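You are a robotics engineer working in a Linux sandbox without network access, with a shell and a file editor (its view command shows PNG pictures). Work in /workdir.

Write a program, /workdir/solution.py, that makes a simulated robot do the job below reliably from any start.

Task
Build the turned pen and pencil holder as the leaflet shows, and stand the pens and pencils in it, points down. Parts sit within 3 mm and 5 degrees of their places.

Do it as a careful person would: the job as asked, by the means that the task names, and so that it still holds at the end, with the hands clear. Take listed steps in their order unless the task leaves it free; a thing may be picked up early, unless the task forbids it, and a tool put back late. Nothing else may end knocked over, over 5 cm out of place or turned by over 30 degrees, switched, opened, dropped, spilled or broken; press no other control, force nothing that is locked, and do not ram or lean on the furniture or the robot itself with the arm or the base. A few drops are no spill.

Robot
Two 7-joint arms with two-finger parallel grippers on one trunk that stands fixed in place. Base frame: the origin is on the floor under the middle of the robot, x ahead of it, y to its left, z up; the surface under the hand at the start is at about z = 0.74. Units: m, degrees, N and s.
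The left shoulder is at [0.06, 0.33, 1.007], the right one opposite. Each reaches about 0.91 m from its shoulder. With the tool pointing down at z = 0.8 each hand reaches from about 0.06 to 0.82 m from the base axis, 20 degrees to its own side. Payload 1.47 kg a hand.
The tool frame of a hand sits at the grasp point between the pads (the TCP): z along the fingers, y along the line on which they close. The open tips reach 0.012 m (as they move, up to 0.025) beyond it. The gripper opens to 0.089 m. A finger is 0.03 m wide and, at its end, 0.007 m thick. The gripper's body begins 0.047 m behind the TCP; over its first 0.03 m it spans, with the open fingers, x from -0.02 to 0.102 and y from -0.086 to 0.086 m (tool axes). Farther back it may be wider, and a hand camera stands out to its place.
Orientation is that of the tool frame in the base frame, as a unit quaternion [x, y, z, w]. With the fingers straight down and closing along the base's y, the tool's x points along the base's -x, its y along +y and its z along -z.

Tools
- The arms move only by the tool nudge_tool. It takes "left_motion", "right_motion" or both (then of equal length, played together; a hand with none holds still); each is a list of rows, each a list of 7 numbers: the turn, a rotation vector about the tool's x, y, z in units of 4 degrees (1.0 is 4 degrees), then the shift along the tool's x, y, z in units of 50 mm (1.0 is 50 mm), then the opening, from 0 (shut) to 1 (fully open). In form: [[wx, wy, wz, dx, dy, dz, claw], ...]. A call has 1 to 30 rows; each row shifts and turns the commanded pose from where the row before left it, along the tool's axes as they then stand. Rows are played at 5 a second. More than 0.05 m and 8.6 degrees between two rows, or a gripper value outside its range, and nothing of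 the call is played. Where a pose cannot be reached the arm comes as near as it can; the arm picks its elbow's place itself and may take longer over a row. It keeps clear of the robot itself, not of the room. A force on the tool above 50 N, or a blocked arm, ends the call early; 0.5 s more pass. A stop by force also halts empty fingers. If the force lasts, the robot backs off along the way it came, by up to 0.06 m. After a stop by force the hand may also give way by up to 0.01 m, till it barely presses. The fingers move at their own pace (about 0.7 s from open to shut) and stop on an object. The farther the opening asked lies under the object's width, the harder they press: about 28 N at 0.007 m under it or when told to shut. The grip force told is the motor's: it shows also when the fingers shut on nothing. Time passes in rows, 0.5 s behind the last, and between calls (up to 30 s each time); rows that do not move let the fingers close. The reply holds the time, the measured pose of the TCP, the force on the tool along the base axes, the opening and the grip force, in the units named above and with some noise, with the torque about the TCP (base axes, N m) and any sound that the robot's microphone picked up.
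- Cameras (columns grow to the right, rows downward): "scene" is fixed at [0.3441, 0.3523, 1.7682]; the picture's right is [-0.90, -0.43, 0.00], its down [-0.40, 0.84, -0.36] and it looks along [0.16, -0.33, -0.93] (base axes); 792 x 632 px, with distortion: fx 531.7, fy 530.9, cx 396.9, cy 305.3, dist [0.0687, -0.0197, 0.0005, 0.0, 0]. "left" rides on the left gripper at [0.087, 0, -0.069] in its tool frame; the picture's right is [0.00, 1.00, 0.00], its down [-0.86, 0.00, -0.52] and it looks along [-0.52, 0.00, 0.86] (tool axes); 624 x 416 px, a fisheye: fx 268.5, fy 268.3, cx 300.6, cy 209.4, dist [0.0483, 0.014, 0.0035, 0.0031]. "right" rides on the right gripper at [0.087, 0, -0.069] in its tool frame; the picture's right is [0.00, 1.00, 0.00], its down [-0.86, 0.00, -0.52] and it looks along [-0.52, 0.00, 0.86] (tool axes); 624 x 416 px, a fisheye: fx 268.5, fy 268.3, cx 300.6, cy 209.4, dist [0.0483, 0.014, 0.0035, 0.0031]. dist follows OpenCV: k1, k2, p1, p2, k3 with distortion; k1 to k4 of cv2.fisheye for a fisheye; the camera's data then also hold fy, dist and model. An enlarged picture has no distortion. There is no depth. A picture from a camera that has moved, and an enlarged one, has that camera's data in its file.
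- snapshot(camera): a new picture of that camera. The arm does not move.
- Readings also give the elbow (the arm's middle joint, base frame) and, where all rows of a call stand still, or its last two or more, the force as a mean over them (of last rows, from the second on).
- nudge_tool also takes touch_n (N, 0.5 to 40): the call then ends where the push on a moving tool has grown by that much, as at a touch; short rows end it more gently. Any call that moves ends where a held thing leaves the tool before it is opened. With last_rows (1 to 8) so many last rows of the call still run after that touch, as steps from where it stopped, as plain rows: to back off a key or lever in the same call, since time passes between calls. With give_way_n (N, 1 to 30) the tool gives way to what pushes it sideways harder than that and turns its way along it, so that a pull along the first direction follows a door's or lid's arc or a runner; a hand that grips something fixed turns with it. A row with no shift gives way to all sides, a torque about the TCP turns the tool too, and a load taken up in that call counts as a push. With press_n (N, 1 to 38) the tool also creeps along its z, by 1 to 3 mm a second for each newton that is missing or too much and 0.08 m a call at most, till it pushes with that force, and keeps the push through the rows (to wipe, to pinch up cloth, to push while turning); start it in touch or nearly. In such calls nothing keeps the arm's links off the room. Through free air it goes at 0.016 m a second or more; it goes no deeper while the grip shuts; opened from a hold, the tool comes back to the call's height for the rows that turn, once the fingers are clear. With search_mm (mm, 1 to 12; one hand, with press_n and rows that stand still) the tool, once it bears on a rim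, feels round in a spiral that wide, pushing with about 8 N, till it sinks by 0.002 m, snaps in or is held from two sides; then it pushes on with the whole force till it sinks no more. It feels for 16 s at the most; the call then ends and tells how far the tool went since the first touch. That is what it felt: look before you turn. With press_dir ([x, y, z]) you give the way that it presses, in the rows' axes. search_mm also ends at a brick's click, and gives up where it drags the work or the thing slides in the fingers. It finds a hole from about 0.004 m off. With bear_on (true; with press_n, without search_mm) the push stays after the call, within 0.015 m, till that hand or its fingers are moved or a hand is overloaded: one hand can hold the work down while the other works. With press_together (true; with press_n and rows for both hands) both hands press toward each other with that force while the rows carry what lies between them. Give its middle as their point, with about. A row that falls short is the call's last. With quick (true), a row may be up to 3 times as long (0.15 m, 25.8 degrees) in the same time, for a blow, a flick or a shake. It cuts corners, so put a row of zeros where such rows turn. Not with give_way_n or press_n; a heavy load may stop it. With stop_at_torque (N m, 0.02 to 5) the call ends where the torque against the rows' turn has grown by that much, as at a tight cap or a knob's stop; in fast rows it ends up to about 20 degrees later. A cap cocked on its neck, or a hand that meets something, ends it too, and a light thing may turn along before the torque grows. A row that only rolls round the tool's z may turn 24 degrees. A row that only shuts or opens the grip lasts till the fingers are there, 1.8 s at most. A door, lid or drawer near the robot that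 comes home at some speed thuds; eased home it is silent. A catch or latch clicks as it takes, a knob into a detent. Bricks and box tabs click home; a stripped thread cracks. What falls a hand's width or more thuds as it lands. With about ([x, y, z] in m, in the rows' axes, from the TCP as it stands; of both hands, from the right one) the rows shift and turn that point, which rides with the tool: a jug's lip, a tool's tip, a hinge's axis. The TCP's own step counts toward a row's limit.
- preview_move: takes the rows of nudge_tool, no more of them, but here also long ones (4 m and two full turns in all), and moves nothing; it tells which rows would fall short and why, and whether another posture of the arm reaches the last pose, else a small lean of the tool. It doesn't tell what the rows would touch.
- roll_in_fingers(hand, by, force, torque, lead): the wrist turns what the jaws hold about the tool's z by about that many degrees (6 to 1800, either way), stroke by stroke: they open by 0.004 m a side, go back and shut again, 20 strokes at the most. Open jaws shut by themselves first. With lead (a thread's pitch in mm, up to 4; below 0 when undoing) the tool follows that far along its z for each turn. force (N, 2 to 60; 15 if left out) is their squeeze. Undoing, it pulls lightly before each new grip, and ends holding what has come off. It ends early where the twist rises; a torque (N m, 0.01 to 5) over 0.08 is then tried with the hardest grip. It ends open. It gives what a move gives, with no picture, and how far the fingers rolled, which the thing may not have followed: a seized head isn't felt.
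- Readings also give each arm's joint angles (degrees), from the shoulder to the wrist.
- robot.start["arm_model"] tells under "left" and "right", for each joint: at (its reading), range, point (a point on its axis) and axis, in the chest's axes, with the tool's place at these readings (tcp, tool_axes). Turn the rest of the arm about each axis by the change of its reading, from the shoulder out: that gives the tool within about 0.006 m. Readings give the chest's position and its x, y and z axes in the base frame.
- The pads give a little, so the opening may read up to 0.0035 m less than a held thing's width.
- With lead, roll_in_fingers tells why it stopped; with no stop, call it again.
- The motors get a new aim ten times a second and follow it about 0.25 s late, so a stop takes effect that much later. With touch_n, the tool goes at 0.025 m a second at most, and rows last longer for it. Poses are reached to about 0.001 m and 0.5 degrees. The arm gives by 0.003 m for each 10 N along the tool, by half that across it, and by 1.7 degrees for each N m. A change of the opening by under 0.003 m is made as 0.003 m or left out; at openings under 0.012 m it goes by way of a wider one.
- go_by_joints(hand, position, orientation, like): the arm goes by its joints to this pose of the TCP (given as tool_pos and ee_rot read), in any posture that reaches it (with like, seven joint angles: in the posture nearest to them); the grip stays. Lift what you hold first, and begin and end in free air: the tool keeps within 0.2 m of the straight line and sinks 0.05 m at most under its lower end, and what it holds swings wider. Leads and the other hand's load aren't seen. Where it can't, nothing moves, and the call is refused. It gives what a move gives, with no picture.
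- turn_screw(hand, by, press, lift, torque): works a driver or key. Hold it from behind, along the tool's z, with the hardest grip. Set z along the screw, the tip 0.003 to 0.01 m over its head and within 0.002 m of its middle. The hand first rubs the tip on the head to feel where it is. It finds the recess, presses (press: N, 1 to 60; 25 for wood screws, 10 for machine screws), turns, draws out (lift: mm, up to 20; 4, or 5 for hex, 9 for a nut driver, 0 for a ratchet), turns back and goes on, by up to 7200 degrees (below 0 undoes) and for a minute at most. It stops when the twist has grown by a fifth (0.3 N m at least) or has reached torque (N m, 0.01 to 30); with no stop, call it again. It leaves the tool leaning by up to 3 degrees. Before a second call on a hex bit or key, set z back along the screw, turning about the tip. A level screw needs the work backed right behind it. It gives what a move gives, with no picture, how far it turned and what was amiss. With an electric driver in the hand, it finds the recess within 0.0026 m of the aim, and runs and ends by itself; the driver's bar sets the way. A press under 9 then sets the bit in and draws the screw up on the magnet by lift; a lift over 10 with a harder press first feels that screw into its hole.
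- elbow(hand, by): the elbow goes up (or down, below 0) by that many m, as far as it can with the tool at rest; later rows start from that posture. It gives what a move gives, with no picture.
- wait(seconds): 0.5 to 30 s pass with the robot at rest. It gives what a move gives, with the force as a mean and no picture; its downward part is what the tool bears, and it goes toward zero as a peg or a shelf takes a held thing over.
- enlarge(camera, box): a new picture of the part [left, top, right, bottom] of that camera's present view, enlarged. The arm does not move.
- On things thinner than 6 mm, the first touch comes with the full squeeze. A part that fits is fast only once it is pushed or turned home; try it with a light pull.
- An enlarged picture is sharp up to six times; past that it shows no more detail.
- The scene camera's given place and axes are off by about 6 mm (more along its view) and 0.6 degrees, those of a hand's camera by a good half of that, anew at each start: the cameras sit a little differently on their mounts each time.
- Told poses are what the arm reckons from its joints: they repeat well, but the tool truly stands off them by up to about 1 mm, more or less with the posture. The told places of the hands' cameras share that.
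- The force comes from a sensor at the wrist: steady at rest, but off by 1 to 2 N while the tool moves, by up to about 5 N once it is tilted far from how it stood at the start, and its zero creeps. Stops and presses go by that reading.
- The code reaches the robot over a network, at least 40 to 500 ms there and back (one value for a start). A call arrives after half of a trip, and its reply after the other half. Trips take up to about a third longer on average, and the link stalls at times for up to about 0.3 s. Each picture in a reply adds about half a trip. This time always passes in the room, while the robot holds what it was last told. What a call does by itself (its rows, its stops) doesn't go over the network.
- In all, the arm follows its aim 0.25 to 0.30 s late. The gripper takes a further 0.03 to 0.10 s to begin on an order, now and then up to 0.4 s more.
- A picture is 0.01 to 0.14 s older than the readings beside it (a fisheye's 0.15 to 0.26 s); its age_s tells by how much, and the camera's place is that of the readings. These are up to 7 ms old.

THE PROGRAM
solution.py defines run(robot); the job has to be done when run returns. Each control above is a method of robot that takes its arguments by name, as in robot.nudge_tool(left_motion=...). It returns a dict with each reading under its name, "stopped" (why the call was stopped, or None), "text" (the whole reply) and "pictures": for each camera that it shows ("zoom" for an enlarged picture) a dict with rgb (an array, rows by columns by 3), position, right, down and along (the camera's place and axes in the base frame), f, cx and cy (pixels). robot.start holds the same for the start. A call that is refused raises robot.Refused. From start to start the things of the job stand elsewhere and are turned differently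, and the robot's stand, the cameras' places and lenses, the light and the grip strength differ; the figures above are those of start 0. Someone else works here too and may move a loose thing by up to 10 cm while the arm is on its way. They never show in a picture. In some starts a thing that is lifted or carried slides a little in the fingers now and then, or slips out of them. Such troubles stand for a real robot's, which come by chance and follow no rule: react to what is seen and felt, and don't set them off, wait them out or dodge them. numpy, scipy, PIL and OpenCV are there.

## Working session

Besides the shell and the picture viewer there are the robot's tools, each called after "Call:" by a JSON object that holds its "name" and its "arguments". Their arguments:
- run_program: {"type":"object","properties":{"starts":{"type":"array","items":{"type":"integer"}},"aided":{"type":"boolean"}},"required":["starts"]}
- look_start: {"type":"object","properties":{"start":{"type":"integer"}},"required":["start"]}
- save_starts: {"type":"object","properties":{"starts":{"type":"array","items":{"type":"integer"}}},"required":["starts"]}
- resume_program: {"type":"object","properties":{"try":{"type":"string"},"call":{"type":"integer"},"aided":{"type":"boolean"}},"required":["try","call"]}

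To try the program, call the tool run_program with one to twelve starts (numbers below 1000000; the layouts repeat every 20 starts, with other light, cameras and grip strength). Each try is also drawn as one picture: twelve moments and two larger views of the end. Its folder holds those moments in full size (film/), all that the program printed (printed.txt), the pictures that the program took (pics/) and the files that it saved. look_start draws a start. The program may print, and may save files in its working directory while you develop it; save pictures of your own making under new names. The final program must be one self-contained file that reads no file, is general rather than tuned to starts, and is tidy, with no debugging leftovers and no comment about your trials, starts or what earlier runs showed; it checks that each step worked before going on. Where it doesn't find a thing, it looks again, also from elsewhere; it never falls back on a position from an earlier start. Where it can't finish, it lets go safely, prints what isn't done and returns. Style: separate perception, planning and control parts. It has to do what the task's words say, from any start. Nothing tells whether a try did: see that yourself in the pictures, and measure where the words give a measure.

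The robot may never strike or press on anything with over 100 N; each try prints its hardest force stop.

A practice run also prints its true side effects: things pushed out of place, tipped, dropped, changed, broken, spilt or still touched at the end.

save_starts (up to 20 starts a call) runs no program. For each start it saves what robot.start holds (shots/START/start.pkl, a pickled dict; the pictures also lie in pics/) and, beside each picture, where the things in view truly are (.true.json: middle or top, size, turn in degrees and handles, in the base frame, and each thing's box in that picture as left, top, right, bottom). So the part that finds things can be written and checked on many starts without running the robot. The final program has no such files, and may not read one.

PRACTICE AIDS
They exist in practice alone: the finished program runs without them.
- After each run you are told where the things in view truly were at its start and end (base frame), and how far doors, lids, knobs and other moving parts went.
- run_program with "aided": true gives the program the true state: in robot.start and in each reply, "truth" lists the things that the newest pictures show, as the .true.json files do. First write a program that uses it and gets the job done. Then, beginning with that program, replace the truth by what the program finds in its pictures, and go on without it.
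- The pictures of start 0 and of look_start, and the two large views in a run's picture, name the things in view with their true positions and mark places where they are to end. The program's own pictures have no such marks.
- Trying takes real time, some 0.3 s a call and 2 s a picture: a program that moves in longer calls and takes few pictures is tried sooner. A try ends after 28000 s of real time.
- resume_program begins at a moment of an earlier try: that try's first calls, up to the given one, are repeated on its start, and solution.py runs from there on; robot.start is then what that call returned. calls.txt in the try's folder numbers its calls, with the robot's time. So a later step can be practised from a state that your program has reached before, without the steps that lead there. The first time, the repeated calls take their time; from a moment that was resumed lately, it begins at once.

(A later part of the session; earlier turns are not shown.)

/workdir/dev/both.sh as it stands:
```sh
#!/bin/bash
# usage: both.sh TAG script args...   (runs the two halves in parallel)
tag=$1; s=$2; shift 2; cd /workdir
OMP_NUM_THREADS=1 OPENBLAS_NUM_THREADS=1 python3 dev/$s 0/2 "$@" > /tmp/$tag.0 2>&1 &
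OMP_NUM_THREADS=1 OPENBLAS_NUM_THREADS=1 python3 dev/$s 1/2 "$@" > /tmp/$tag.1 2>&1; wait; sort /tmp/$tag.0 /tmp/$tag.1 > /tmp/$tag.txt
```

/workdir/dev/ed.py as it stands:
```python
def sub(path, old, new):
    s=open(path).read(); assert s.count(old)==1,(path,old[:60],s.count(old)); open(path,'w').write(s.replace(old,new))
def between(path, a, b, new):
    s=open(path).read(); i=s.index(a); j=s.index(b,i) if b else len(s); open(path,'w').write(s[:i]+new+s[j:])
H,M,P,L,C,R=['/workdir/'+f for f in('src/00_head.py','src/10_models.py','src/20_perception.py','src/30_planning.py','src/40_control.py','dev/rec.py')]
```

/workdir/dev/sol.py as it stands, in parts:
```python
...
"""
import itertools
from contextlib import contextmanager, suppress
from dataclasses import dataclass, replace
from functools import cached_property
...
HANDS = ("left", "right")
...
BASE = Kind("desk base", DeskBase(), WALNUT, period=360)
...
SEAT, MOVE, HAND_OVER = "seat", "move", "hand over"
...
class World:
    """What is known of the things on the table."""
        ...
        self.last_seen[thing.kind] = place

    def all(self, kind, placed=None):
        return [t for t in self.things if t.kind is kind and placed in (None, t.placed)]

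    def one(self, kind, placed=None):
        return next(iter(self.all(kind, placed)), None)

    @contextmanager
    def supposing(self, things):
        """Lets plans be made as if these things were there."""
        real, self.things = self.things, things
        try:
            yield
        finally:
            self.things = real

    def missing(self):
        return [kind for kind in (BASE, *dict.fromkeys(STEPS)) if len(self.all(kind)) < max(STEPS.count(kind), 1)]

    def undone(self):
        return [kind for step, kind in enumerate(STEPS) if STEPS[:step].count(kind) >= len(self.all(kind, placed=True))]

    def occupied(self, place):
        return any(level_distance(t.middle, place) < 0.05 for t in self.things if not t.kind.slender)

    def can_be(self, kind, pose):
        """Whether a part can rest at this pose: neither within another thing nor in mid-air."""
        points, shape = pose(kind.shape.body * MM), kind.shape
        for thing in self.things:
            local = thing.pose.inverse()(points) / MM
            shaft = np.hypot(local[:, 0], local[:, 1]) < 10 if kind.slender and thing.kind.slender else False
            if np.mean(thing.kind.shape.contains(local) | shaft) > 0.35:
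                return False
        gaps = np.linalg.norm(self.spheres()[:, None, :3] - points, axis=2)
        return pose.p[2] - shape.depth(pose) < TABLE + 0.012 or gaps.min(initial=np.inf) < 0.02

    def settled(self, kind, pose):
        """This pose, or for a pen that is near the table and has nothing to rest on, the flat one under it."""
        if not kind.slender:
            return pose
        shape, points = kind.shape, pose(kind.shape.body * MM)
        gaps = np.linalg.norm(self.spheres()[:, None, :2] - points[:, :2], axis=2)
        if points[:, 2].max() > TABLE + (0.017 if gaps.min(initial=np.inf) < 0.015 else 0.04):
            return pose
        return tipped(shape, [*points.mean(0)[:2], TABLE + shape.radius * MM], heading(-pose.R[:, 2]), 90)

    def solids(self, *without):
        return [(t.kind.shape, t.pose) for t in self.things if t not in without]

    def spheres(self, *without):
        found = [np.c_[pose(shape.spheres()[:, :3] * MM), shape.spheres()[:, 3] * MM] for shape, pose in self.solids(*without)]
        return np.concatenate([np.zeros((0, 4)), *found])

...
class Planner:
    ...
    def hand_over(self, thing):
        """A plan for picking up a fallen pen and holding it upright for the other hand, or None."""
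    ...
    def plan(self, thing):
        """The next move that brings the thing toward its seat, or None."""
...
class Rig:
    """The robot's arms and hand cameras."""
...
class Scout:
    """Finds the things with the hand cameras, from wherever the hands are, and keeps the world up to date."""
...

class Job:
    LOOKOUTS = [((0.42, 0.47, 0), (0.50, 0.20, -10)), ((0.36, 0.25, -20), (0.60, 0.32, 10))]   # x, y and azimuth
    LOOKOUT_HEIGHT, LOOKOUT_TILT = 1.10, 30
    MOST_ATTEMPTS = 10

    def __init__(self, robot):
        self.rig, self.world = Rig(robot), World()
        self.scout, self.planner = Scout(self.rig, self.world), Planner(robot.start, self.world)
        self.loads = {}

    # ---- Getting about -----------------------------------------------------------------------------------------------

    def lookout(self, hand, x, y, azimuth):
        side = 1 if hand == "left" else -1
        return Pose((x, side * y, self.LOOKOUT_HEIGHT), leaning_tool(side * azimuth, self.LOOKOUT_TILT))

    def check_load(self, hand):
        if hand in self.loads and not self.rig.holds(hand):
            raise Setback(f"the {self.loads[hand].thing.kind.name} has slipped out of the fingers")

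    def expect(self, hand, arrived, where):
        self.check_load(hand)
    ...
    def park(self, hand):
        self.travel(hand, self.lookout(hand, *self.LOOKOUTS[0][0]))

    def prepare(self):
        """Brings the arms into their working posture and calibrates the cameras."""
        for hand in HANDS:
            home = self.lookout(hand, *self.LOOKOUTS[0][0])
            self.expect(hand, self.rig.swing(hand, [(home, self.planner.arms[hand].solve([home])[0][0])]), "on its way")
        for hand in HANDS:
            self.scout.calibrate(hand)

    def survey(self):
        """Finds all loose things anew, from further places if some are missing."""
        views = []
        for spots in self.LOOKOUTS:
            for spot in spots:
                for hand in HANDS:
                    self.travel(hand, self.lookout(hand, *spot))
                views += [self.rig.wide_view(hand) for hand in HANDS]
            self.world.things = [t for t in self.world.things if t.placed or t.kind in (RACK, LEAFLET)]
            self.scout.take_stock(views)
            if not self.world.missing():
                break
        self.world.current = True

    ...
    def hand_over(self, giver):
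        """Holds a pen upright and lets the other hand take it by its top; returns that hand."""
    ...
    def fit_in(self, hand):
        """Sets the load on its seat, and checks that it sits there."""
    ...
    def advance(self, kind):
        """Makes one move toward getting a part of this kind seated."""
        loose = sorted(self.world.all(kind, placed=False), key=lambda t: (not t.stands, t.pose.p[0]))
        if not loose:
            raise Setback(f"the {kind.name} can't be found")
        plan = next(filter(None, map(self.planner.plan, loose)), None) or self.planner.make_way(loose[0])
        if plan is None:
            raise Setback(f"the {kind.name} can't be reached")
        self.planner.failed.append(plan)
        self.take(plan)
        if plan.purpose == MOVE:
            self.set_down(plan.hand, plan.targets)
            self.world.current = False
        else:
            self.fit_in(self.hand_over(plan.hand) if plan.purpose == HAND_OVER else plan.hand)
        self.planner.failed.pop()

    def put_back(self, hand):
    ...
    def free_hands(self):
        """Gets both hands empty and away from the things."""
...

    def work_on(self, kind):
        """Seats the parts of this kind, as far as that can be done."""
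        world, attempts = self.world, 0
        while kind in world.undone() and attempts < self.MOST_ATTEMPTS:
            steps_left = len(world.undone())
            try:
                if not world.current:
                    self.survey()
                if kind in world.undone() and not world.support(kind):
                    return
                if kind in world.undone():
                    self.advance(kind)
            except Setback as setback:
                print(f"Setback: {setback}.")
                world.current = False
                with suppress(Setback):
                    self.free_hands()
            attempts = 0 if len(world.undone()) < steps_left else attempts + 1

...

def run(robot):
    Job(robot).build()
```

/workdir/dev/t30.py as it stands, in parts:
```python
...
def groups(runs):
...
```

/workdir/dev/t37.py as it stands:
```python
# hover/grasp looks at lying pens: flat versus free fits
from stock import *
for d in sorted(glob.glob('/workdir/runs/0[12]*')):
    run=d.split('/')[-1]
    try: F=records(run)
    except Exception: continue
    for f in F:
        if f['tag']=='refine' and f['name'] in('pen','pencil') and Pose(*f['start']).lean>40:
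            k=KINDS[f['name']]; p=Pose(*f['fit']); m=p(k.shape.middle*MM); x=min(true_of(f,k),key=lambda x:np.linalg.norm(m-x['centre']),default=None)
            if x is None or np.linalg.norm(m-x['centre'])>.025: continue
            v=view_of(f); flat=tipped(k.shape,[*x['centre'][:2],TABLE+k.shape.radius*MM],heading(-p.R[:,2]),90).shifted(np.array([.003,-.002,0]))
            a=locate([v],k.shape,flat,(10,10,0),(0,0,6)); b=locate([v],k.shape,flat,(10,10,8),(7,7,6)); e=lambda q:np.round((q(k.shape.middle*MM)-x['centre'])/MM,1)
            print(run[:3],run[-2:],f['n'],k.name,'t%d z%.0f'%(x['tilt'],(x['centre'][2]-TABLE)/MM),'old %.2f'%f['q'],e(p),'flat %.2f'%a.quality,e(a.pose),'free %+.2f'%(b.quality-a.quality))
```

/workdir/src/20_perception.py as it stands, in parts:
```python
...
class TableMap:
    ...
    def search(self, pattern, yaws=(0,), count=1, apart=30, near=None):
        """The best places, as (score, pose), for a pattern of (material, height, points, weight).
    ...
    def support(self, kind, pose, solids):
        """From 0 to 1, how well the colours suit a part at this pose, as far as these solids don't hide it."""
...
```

```bash
cd /workdir; sed -i "s/f\['tag'\]=='refine'/f.get('tag')=='refine'/" dev/t37.py; python3 dev/t37.py > /tmp/t37.txt; wc -l /tmp/t37.txt; python3 - <<'E'
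import re,numpy as np
R=[]
for l in open('/tmp/t37.txt'):
    t,z=map(int,re.search(r' t(\d+) z(\d+)',l).groups()); v=[np.array(list(map(float,s.split()))) for s in re.findall(r'\[([^\]]*)\]',l)]
    if t==90 and z<7: R.append([*np.abs(v[0]),*np.abs(v[1]),float(re.search(r'flat (\S+)',l)[1]),float(l.split()[-1])])
    else: print(l.strip())
R=np.array(R); print(len(R)); print(np.percentile(R,[0,5,50,90,100],axis=0).round(2))
E
```

```text
124 /tmp/t37.txt
015 t0 651 pencil t77 z19 old 0.66 [-0.2  0.1 -0.4] flat 0.74 [ -1.1   0.7 -15.1] free +0.02
015 t0 654 pencil t77 z19 old 0.59 [-0.4 -0.  -1. ] flat 0.66 [ -1.4   0.6 -15.1] free +0.10
015 t0 721 pencil t77 z19 old 0.63 [-0.6  0.3 -3.8] flat 0.76 [ -1.    0.4 -15.1] free +0.01
015 t0 724 pencil t77 z19 old 0.61 [-0.6  0.6 -5.5] flat 0.64 [ -0.8   0.9 -15.1] free +0.12
015 t0 809 pencil t77 z19 old 0.68 [-0.2  0.1 -1. ] flat 0.76 [ -1.    0.6 -15.1] free +0.01
015 t0 812 pencil t77 z19 old 0.60 [-0.2  0.3 -1.2] flat 0.68 [ -1.2   0.9 -15.1] free +0.10
016 40 925 pencil t74 z23 old 0.69 [-0.2 -1.2 -2.6] flat 0.54 [ -1.6   1.  -19.1] free +0.07
016 40 928 pencil t74 z23 old 0.73 [ 0.8 -3.8 -1.6] flat 0.55 [  1.   -2.7 -19.1] free +0.12
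017 49 613 pen t90 z45 old 0.43 [-0.1 -0.4  0. ] flat 0.36 [ -1.1   6.1 -39.7] free +0.05
017 49 616 pen t90 z45 old 0.49 [-0.  -1.   0.5] flat 0.33 [ 11.2   2.5 -39.7] free -0.06
018 46 791 pencil t90 z54 old 0.56 [-16.4  -1.7   2.8] flat 0.00 [  3.   -2.  -50.1] free +0.00
018 46 794 pencil t90 z54 old 0.57 [-16.7  -1.9   1.5] flat 0.00 [  3.   -2.  -50.1] free +0.00
018 46 865 pencil t90 z54 old 0.72 [2.6 0.1 2.9] flat 0.00 [  3.   -2.  -50.1] free +0.00
018 46 868 pencil t90 z54 old 0.67 [ 0.2 -0.   0. ] flat 0.00 [  3.   -2.  -50.1] free +0.00
018 46 943 pencil t90 z54 old 0.63 [-5.4 -0.1  0.5] flat 0.00 [  3.   -2.  -50.1] free +0.00
018 46 946 pencil t90 z54 old 0.65 [-5.  -0.2  0.7] flat 0.00 [  3.   -2.  -50.1] free +0.00
018 46 1042 pencil t90 z54 old 0.62 [ 0.2 -0.1  0.1] flat 0.00 [  3.   -2.  -50.1] free +0.00
018 46 1045 pencil t90 z54 old 0.46 [ 0.1 -0.3 -0.1] flat 0.00 [  3.   -2.  -50.1] free +0.00
018 46 1119 pencil t90 z24 old 0.56 [ 0.2  0.6 -1.1] flat 0.51 [ -5.3   1.2 -20.1] free +0.05
018 46 1122 pencil t90 z24 old 0.57 [ 0.2  0.8 -1.1] flat 0.19 [ 13.3   2.5 -20.1] free +0.04
023 63 727 pen t69 z27 old 0.50 [-0.4 -0.7 -3.5] flat 0.29 [ -2.3  -2.  -21.7] free +0.07
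023 63 730 pen t69 z27 old 0.53 [-0.1 -0.2 -0.5] flat 0.29 [ -2.2  -2.3 -21.7] free +0.13
024 62 802 pencil t72 z25 old 0.67 [-0.3  0.1  0.2] flat 0.68 [  0.    5.3 -21.1] free +0.01
024 62 805 pencil t72 z25 old 0.72 [-0.6 -0.5  0.7] flat 0.00 [  3.   -2.  -21.1] free +0.25
024 62 963 pencil t76 z20 old 0.21 [-11.8  13.8  12.6] flat 0.64 [  1.    2.2 -16.1] free -0.14
024 62 994 pencil t76 z20 old 0.67 [ 0.3 -0.3  0. ] flat 0.62 [ -0.1   1.8 -16.1] free -0.13
024 62 997 pencil t76 z20 old 0.70 [ 0.5 -0.3  0. ] flat 0.57 [ -0.5   2.6 -16.1] free -0.05
024 64 937 pencil t86 z8 old 0.29 [ 5.8 17.  14.9] flat 0.22 [17.5  9.3 -4.1] free -0.03
024 64 1036 pencil t86 z8 old 0.36 [ 7.2 17.7 13.7] flat 0.24 [ 1.3 10.1 -4.1] free -0.01
024 64 1039 pencil t86 z8 old 0.43 [ 6.2 17.5  5.3] flat 0.23 [-8.2 10.7 -4.1] free -0.01
024 68 594 pen t104 z21 old 0.54 [ 0.2  0.7 -1.8] flat 0.43 [  1.7   0.3 -15.7] free +0.08
024 68 597 pen t104 z21 old 0.53 [ 0.3  0.8 -1. ] flat 0.45 [  1.7   0.9 -15.7] free +0.07
024 68 1627 pencil t96 z25 old 0.57 [-0.1 -0.2  0.5] flat 0.46 [  3.1   1.7 -21.1] free +0.11
024 68 1630 pencil t96 z25 old 0.57 [ 0.  -0.1  0.4] flat 0.43 [  1.3  -1.  -21.1] free +0.19
024 68 1882 pencil t90 z24 old 0.66 [0.4 0.4 0.5] flat 0.34 [  9.8 -11.7 -20.1] free +0.02
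024 68 1885 pencil t90 z24 old 0.69 [0.5 0.2 0.6] flat 0.37 [  6.3  -4.7 -20.1] free -0.01
88
[[ 0.    0.    0.    0.    0.    0.1   0.17 -0.08]
 [ 0.    0.    0.1   0.1   0.04  0.1   0.42 -0.02]
 [ 0.5   0.5   1.35  0.6   0.4   0.3   0.54  0.04]
 [ 1.93  1.3   2.73  1.1   1.13  0.7   0.69  0.09]
 [ 7.5   7.8  15.6   8.6   7.5   0.7   0.74  0.16]]
```

```bash
cd /workdir; grep -E "t90 z[0-6] " /tmp/t37.txt | awk '{for(i=1;i<=NF;i++) if($i=="flat" && ($(i+1)<0.44 || $NF>0.1)) print}'; time dev/both.sh s2 stock.py '0[12]*'; grep -E "BAD|PHANTOM|MISSED|^\[|Error" /tmp/s2.txt | cut -c1-200
```

```text
017 43 1394 pencil t90 z4 old 0.69 [-0.1  0.8 -1.9] flat 0.59 [ 0.3 -0.  -0.1] free +0.11
017 45 1152 pen t90 z5 old 0.48 [-1.  -1.  -0.2] flat 0.43 [ 0.2 -0.2  0.3] free +0.06
017 45 1244 pen t90 z5 old 0.57 [ 0.2  0.5 -0.3] flat 0.17 [-4.2  7.5  0.3] free +0.09
017 49 689 pen t90 z6 old 0.53 [-0.1  0.6 -1.3] flat 0.42 [-0.3  0.7 -0.7] free +0.09
023 67 967 pencil t90 z4 old 0.67 [-0.2  0.7 -2.7] flat 0.59 [ 0.1 -0.9 -0.1] free +0.11
024 64 971 pencil t90 z4 old 0.26 [-7.5 -2.1 14. ] flat 0.39 [-8.6  0.1 -0.1] free +0.06
024 64 1281 pencil t90 z4 old 0.27 [-3.6  7.8 15.6] flat 0.35 [-2.   0.4 -0.1] free +0.11
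024 68 1975 pencil t90 z4 old 0.68 [ 1.8  0.8 -0.6] flat 0.57 [ 4.   2.1 -0.1] free +0.11
024 74 789 pen t90 z6 old 0.45 [-0.7  1.2 -3. ] flat 0.36 [ 0.3  0.1 -0.7] free +0.09
024 74 985 pencil t90 z4 old 0.73 [-0.7  0.5 -1.6] flat 0.60 [ 0.9 -1.4 -0.1] free +0.13
024 74 1059 pencil t90 z4 old 0.60 [-0.3 -0.2 -2.3] flat 0.51 [-0.7 -0.2 -0.1] free +0.16
015_start0 522 4 BAD pencil 18mm 90/76 4s nozoom
015_start0 864 4 BAD pencil 21mm 102/77 3s nozoom
016_start40 791 4 PHANTOM pencil 0.80,-0.25,0.83 lean0; MISSED pencil 0.63,-0.14,0.76 t74 3s nozoom
016_start42 120 4 BAD cup foot 12mm 151/0 13s nozoom
016_start42 1245 4 BAD tall maple ring 10mm 89/90; ok paper clip dish 1mm 25/25 13s nozoom
016_start42 1282 8 MISSED tall maple ring 0.99,0.39,0.78 t90; ok paper clip dish 2mm 25/25; fair pen 9mm 1/1 23s nozoom
016_start42 532 4 BAD tall maple ring 9mm 90/90; MISSED pen 0.64,-0.21,0.82 t1 10s nozoom
016_start42 566 8 BAD tall maple ring 7mm 98/90 9s nozoom
017_start43 1227 4 MISSED pen 0.16,-0.33,0.01 t90; ok pencil 1mm 90/90 6s 
017_start43 1257 8 MISSED pen 0.16,-0.33,0.01 t90; fair pencil 7mm 90/90 8s nozoom
017_start43 1346 4 MISSED pen 0.16,-0.33,0.01 t90; BAD pencil 15mm 90/90 6s nozoom
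017_start43 1376 4 MISSED pen 0.16,-0.33,0.01 t90; ok pencil 1mm 90/90 7s nozoom
017_start43 619 4 MISSED pen 0.16,-0.33,0.01 t90 6s nozoom
017_start43 777 8 MISSED pen 0.16,-0.33,0.01 t90 6s nozoom
017_start45 322 4 ok grooved cup rim 0mm 162/162; BAD pen 18mm 13/1 10s 
017_start45 70 4 MISSED pen 0.49,-0.36,0.82 t1 13s nozoom
018_start46 677 4 ok pencil 2mm 91/90; PHANTOM pencil 0.54,-0.19,0.83 lean0; MISSED pencil 0.52,-0.19,0.79 t90 5s nozoom
018_start46 774 8 PHANTOM pencil 0.58,-0.19,0.80 lean90; MISSED pencil 0.52,-0.19,0.79 t90; MISSED pencil 0.61,-0.19,0.79 t90 13s nozoom
024_start62 677 4 BAD pencil 7mm 70/79; MISSED pencil 0.56,-0.03,0.77 t72 15s 
024_start62 746 4 ok pencil 1mm 90/90; fair pencil 7mm 72/79; MISSED pencil 0.56,-0.03,0.77 t72 15s 
024_start62 777 8 ok pencil 0mm 90/90; ok pencil 4mm 77/79; MISSED pencil 0.56,-0.03,0.77 t72 18s 
024_start64 1017 8 BAD pen 13mm 76/90; ok pencil 1mm 90/90; MISSED pencil 0.64,-0.27,0.75 t86 19s nozoom
024_start64 395 4 ok pen 1mm 90/90; MISSED pen 0.61,-0.20,0.75 t90 11s 
024_start64 422 8 ok pen 1mm 90/90; MISSED pen 0.61,-0.20,0.75 t90 14s nozoom
024_start64 843 4 ok pen 0mm 90/90; ok pencil 1mm 90/90; MISSED pencil 0.67,-0.25,0.74 t90; MISSED pencil 0.64,-0.27,0.75 t86 13s nozoom
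024_start64 954 4 ok pen 1mm 90/90; MISSED pencil 0.67,-0.25,0.74 t90; MISSED pencil 0.64,-0.27,0.75 t86 10s 
024_start68 1490 4 BAD pen 19mm 105/90; MISSED pencil 0.66,-0.21,0.76 t90 13s nozoom
024_start68 1528 8 BAD pen 14mm 101/90; BAD pencil 10mm 95/90 9s 
024_start68 1576 4 BAD pen 13mm 90/90; ok pencil 1mm 95/96; MISSED pencil 0.66,-0.21,0.76 t90 11s nozoom
024_start68 1599 8 BAD pen 17mm 101/90; ok pencil 1mm 97/96; ok pencil 3mm 89/90 11s nozoom
024_start68 1672 4 BAD pen 18mm 101/90; ok pencil 1mm 90/90; MISSED pencil 0.66,-0.21,0.76 t90 14s nozoom
024_start68 1707 8 BAD pen 13mm 90/90; ok pencil 2mm 90/90; ok pencil 3mm 88/90 13s nozoom
024_start68 1928 4 PHANTOM pen 0.61,-0.09,0.83 lean6; MISSED pen 0.79,-0.21,0.74 t90; ok pencil 2mm 90/90 4s 
024_start68 468 4 ok pen 1mm 103/104; BAD pen 18mm 104/90 7s nozoom
024_start68 540 4 ok pen 1mm 90/90; ok pen 2mm 103/104; PHANTOM pen 0.78,-0.21,0.78 lean118; MISSED pen 0.79,-0.21,0.74 t90 9s nozoom
024_start68 571 8 ok pen 1mm 90/90; ok pen 1mm 103/104; PHANTOM pen 0.78,-0.21,0.79 lean126; MISSED pen 0.79,-0.21,0.74 t90 19s nozoom
024_start68 673 4 ok pen 1mm 90/90; PHANTOM pen 0.76,-0.21,0.79 lean121; MISSED pen 0.79,-0.21,0.74 t90 8s nozoom
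024_start68 698 8 ok pen 1mm 90/90; PHANTOM pen 0.77,-0.20,0.78 lean119; MISSED pen 0.79,-0.21,0.74 t90 9s nozoom
024_start68 788 8 ok pen 2mm 90/90; BAD pen 13mm 90/90 10s nozoom
024_start68 945 4 BAD pen 13mm 90/90 5s nozoom
024_start74 347 4 ok pen 1mm 90/90; BAD pencil 10mm 24/23 7s 
024_start74 382 8 ok pen 1mm 90/90; BAD pencil 15mm 26/23 10s 
[(('BAD', False), 1), (('BAD', True), 8), (('MISSED', False), 1), (('MISSED', True), 11), (('PHANTOM', True), 3), (('fair', True), 3), (('ok', False), 10), (('ok', True), 51)]
[(('BAD', False), 3), (('BAD', True), 10), (('MISSED', True), 19), (('PHANTOM', True), 5), (('fair', True), 8), (('ok', False), 12), (('ok', True), 36)]
real	8m3.594s
user	15m48.672s
sys	0m5.301s
```

```bash
cd /workdir/dev && python3 - <<'E'
from ed import *
sub(H,'import itertools\n','import itertools\nfrom collections import Counter\n')
between(C,'class Job:','    # ---- Getting about','''class Job:
    """Does the steps of the leaflet in their order. After a setback it frees the hands, looks round and goes on."""
    LOOKOUTS = (0.42, 0.47, 0), (0.50, 0.20, -10)   # x, y and azimuth of the left hand; the right one mirrors it
    FURTHER_LOOKOUTS = (0.36, 0.25, -20), (0.60, 0.32, 10), (0.68, 0.22, -10), (0.52, 0.52, 25), (0.58, 0.18, 0)
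    LOOKOUT_HEIGHT, LOOKOUT_TILT = 1.10, 30
    MOST_ATTEMPTS, MOST_MOVES = 10, 90   # for one part, and in all

    def __init__(self, robot):
        self.rig, self.world = Rig(robot), World()
        self.scout, self.planner = Scout(self.rig, self.world), Planner(robot.start, self.world)
        self.further_lookouts = itertools.cycle(self.FURTHER_LOOKOUTS)
        self.loads, self.attempts = {}, Counter()

''')
s=open(C).read().replace('self.LOOKOUTS[0][0]','self.LOOKOUTS[0]'); open(C,'w').write(s)
sub(C,'''        for spots in self.LOOKOUTS:
''','''        for spots in self.LOOKOUTS, itertools.islice(self.further_lookouts, 2):
''')
between(C,'    def work_on(self','def run(robot)','''    @contextmanager
    def recovering(self):
        """Catches a setback, or a computation that fails on what the pictures show, and frees the hands."""
        try:
            yield
        except (Setback, ValueError, cv2.error) as setback:
            print(f"Setback: {setback}.")
            self.world.current = False
            with suppress(Setback):
                self.free_hands()

    def next_kind(self):
        """The first part that is still to be seated, has its support in place and hasn't been given up; or None."""
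        world = self.world
        if not world.current:
            self.survey()
        if not world.one(BASE) and self.attempts[BASE] < self.MOST_ATTEMPTS:
            return BASE
        return next((k for k in world.undone() if world.support(k) and self.attempts[k] < self.MOST_ATTEMPTS), None)

    def build(self):
        with self.recovering():
            self.prepare()
        for _ in range(self.MOST_MOVES):
            with self.recovering():
                kind = self.next_kind()
                if kind is None:
                    break
                self.attempts[kind] += 1
                self.advance(kind)
        for hand in HANDS:
            with self.recovering():
                self.park(hand)
        undone = ", ".join(kind.name for kind in self.world.undone())
        print(f"Not in place: {undone}." if undone else "The holder is built and the pens and pencils stand in it.")


''')
sub(C,'''            self.fit_in(self.hand_over(plan.hand) if plan.purpose == HAND_OVER else plan.hand)
''','''            self.fit_in(self.hand_over(plan.hand) if plan.purpose == HAND_OVER else plan.hand)
            self.attempts[kind] = 0
''')
E
cd /workdir; awk 'length>120{print FILENAME":"FNR": "length}' src/*.py | wc -l;  awk 'length>120{print FNR": "$0}' src/00* src/10* src/20*
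```

```text
59
79:         return Pose(self.p, turn(unit(swing), np.degrees(np.arctan2(np.linalg.norm(swing), self.R[:, 2] @ axis))) @ self.R)
71:         self.section = np.zeros((int(self.height + 3) * self.CELLS_PER_MM, int(self.radius + 3) * self.CELLS_PER_MM), np.uint8)
120:         self.holes = [((turn(Z, 60 * k) @ X)[:2] * self.PITCH_RADIUS, self.SMALL if k % 2 else self.BIG) for k in range(6)]
157:         spine = np.stack([np.r_[[long] * 15, np.linspace(0.9, 0.05, 9) * long], np.r_[short / 3, [short] * 23], 0 * angles], 1)
168:         points = np.concatenate([self.contour(inset, self.height)[0][::step] for inset, step in [(0, 1), (20, 3), (40, 6)]])
222:         knuckle_y, knuckle_z = (np.interp(opening, [0, 27, 53, 89], v) for v in ([53, 66, 77, 88], [-40, -47, -55, -72]))
227:         boxes += [((-26, -54, -75), (26, 54, -47)), ((-38, -54, -155), (38, 54, -75)), ((-38, -38, -280), (38, 38, -155)),
228:                   ((-58, -25, -120), (-30, 25, -82)), ((75, -15, -102), (112, 15, -64)), ((36, -15, -135), (100, 15, -95))]
247:         points = np.concatenate([lattice(centre - half, centre + half, 20) for centre, half in zip(self.centres, self.halves)])
310: RIM = Kind("grooved cup rim", Turned(SPIGOT + [(40, 22.5, 1), (39.4, 23), (32.5, 23, 1), (31, 21.65, 1)]), MAPLE, 5, 80, 7, 14)
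314: PEN = Kind("pen", Turned([(0, 0), (0.5, 0), (3.9, 16, 1), (5, 30, 1), (5.3, 45), (5.3, 74.5, 1), (5.3, 79, 1), (5.3, 125),
316: PENCIL = Kind("pencil", Turned([(0, 0), (0.3, 0), (3.88, 20, 1), (3.88, 148, 1), (3.88, 158.2, 1), (3.03, 160, 1), (0, 160)]),
321: HOLDER_DEPTH = sum(k.shape.height - k.shoulder for k in STACK[:-1]) + FOOT.shoulder + DrilledTop.FACE - TOP.shoulder - 17
80:     strip = pixels[:, None, None] + steps[:, None, None] * across[:, None, None] + np.linspace(-3, 3, 5)[:, None] * along[:, None, None]
207:     return hue * saturation * np.clip(0.5 + np.minimum(brightness - darkest, brightest - brightness) / material.blur, 0, 1)
289:             weights = sample(mask, pixels) * ~np.any([shape.hides(place, points, view.pose.p) for shape, place in solids], 0)
309:         """The best place for a part in any attitude, apart from these things: its score and the poses that may fit there.
311:         A random search that keeps the best pose for each direction of the axis, and prefers places near the last known one."""
341:         weights = (colour(cells).astype(float) + 1e-3) ** 3 * np.exp(-np.linalg.norm(cells[:, :2] - last_seen[:2], axis=1) / 0.2)
344:         offsets = placed(shape.body, 0 * seeds, axes)[np.arange(len(seeds)), rng.integers(len(shape.body), size=len(seeds))]
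349:             scores, middles, axes = leaders(middles[parents] + noise[0], unit(axes[parents] + noise[1] / (0.8 * shape.extent * MM)))
370:         return [(material, 0, shape.at(across, 0) + X * back, weight) for back, weight in [(5, 1.5), (-9, -1.5)]] + sides
376:         return [(material, 16, shape.contour(inset, 0)[0], weight) for inset, weight in [(5, 0.6), (25, 0.4), (-8, -0.8)]]
378:         return [(material, 16, annulus(28, 37), 0.7), (MAPLE, 35, annulus(0, 5), 0.3), (material, 16, annulus(44, 50), -0.7)]
399:     fits = [(locate(views, kind.shape, start, (8, 8, 1.5), (0, 0, 9 if kind.period else 0)), start.p[2]) for start in starts]
419:     return max(fits[:1] + [fitted(fit.pose, share) for fit in fits[:4] for share in (0.8, 0.3)], key=lambda fit: fit.quality)
```

```bash
cd /workdir && ls && wc -l src/*.py
```

```text
dev
pics
runs
shots
solution.py
src
start0
    97 src/00_head.py
   324 src/10_models.py
   419 src/20_perception.py
   532 src/30_planning.py
   580 src/40_control.py
  1952 total
```

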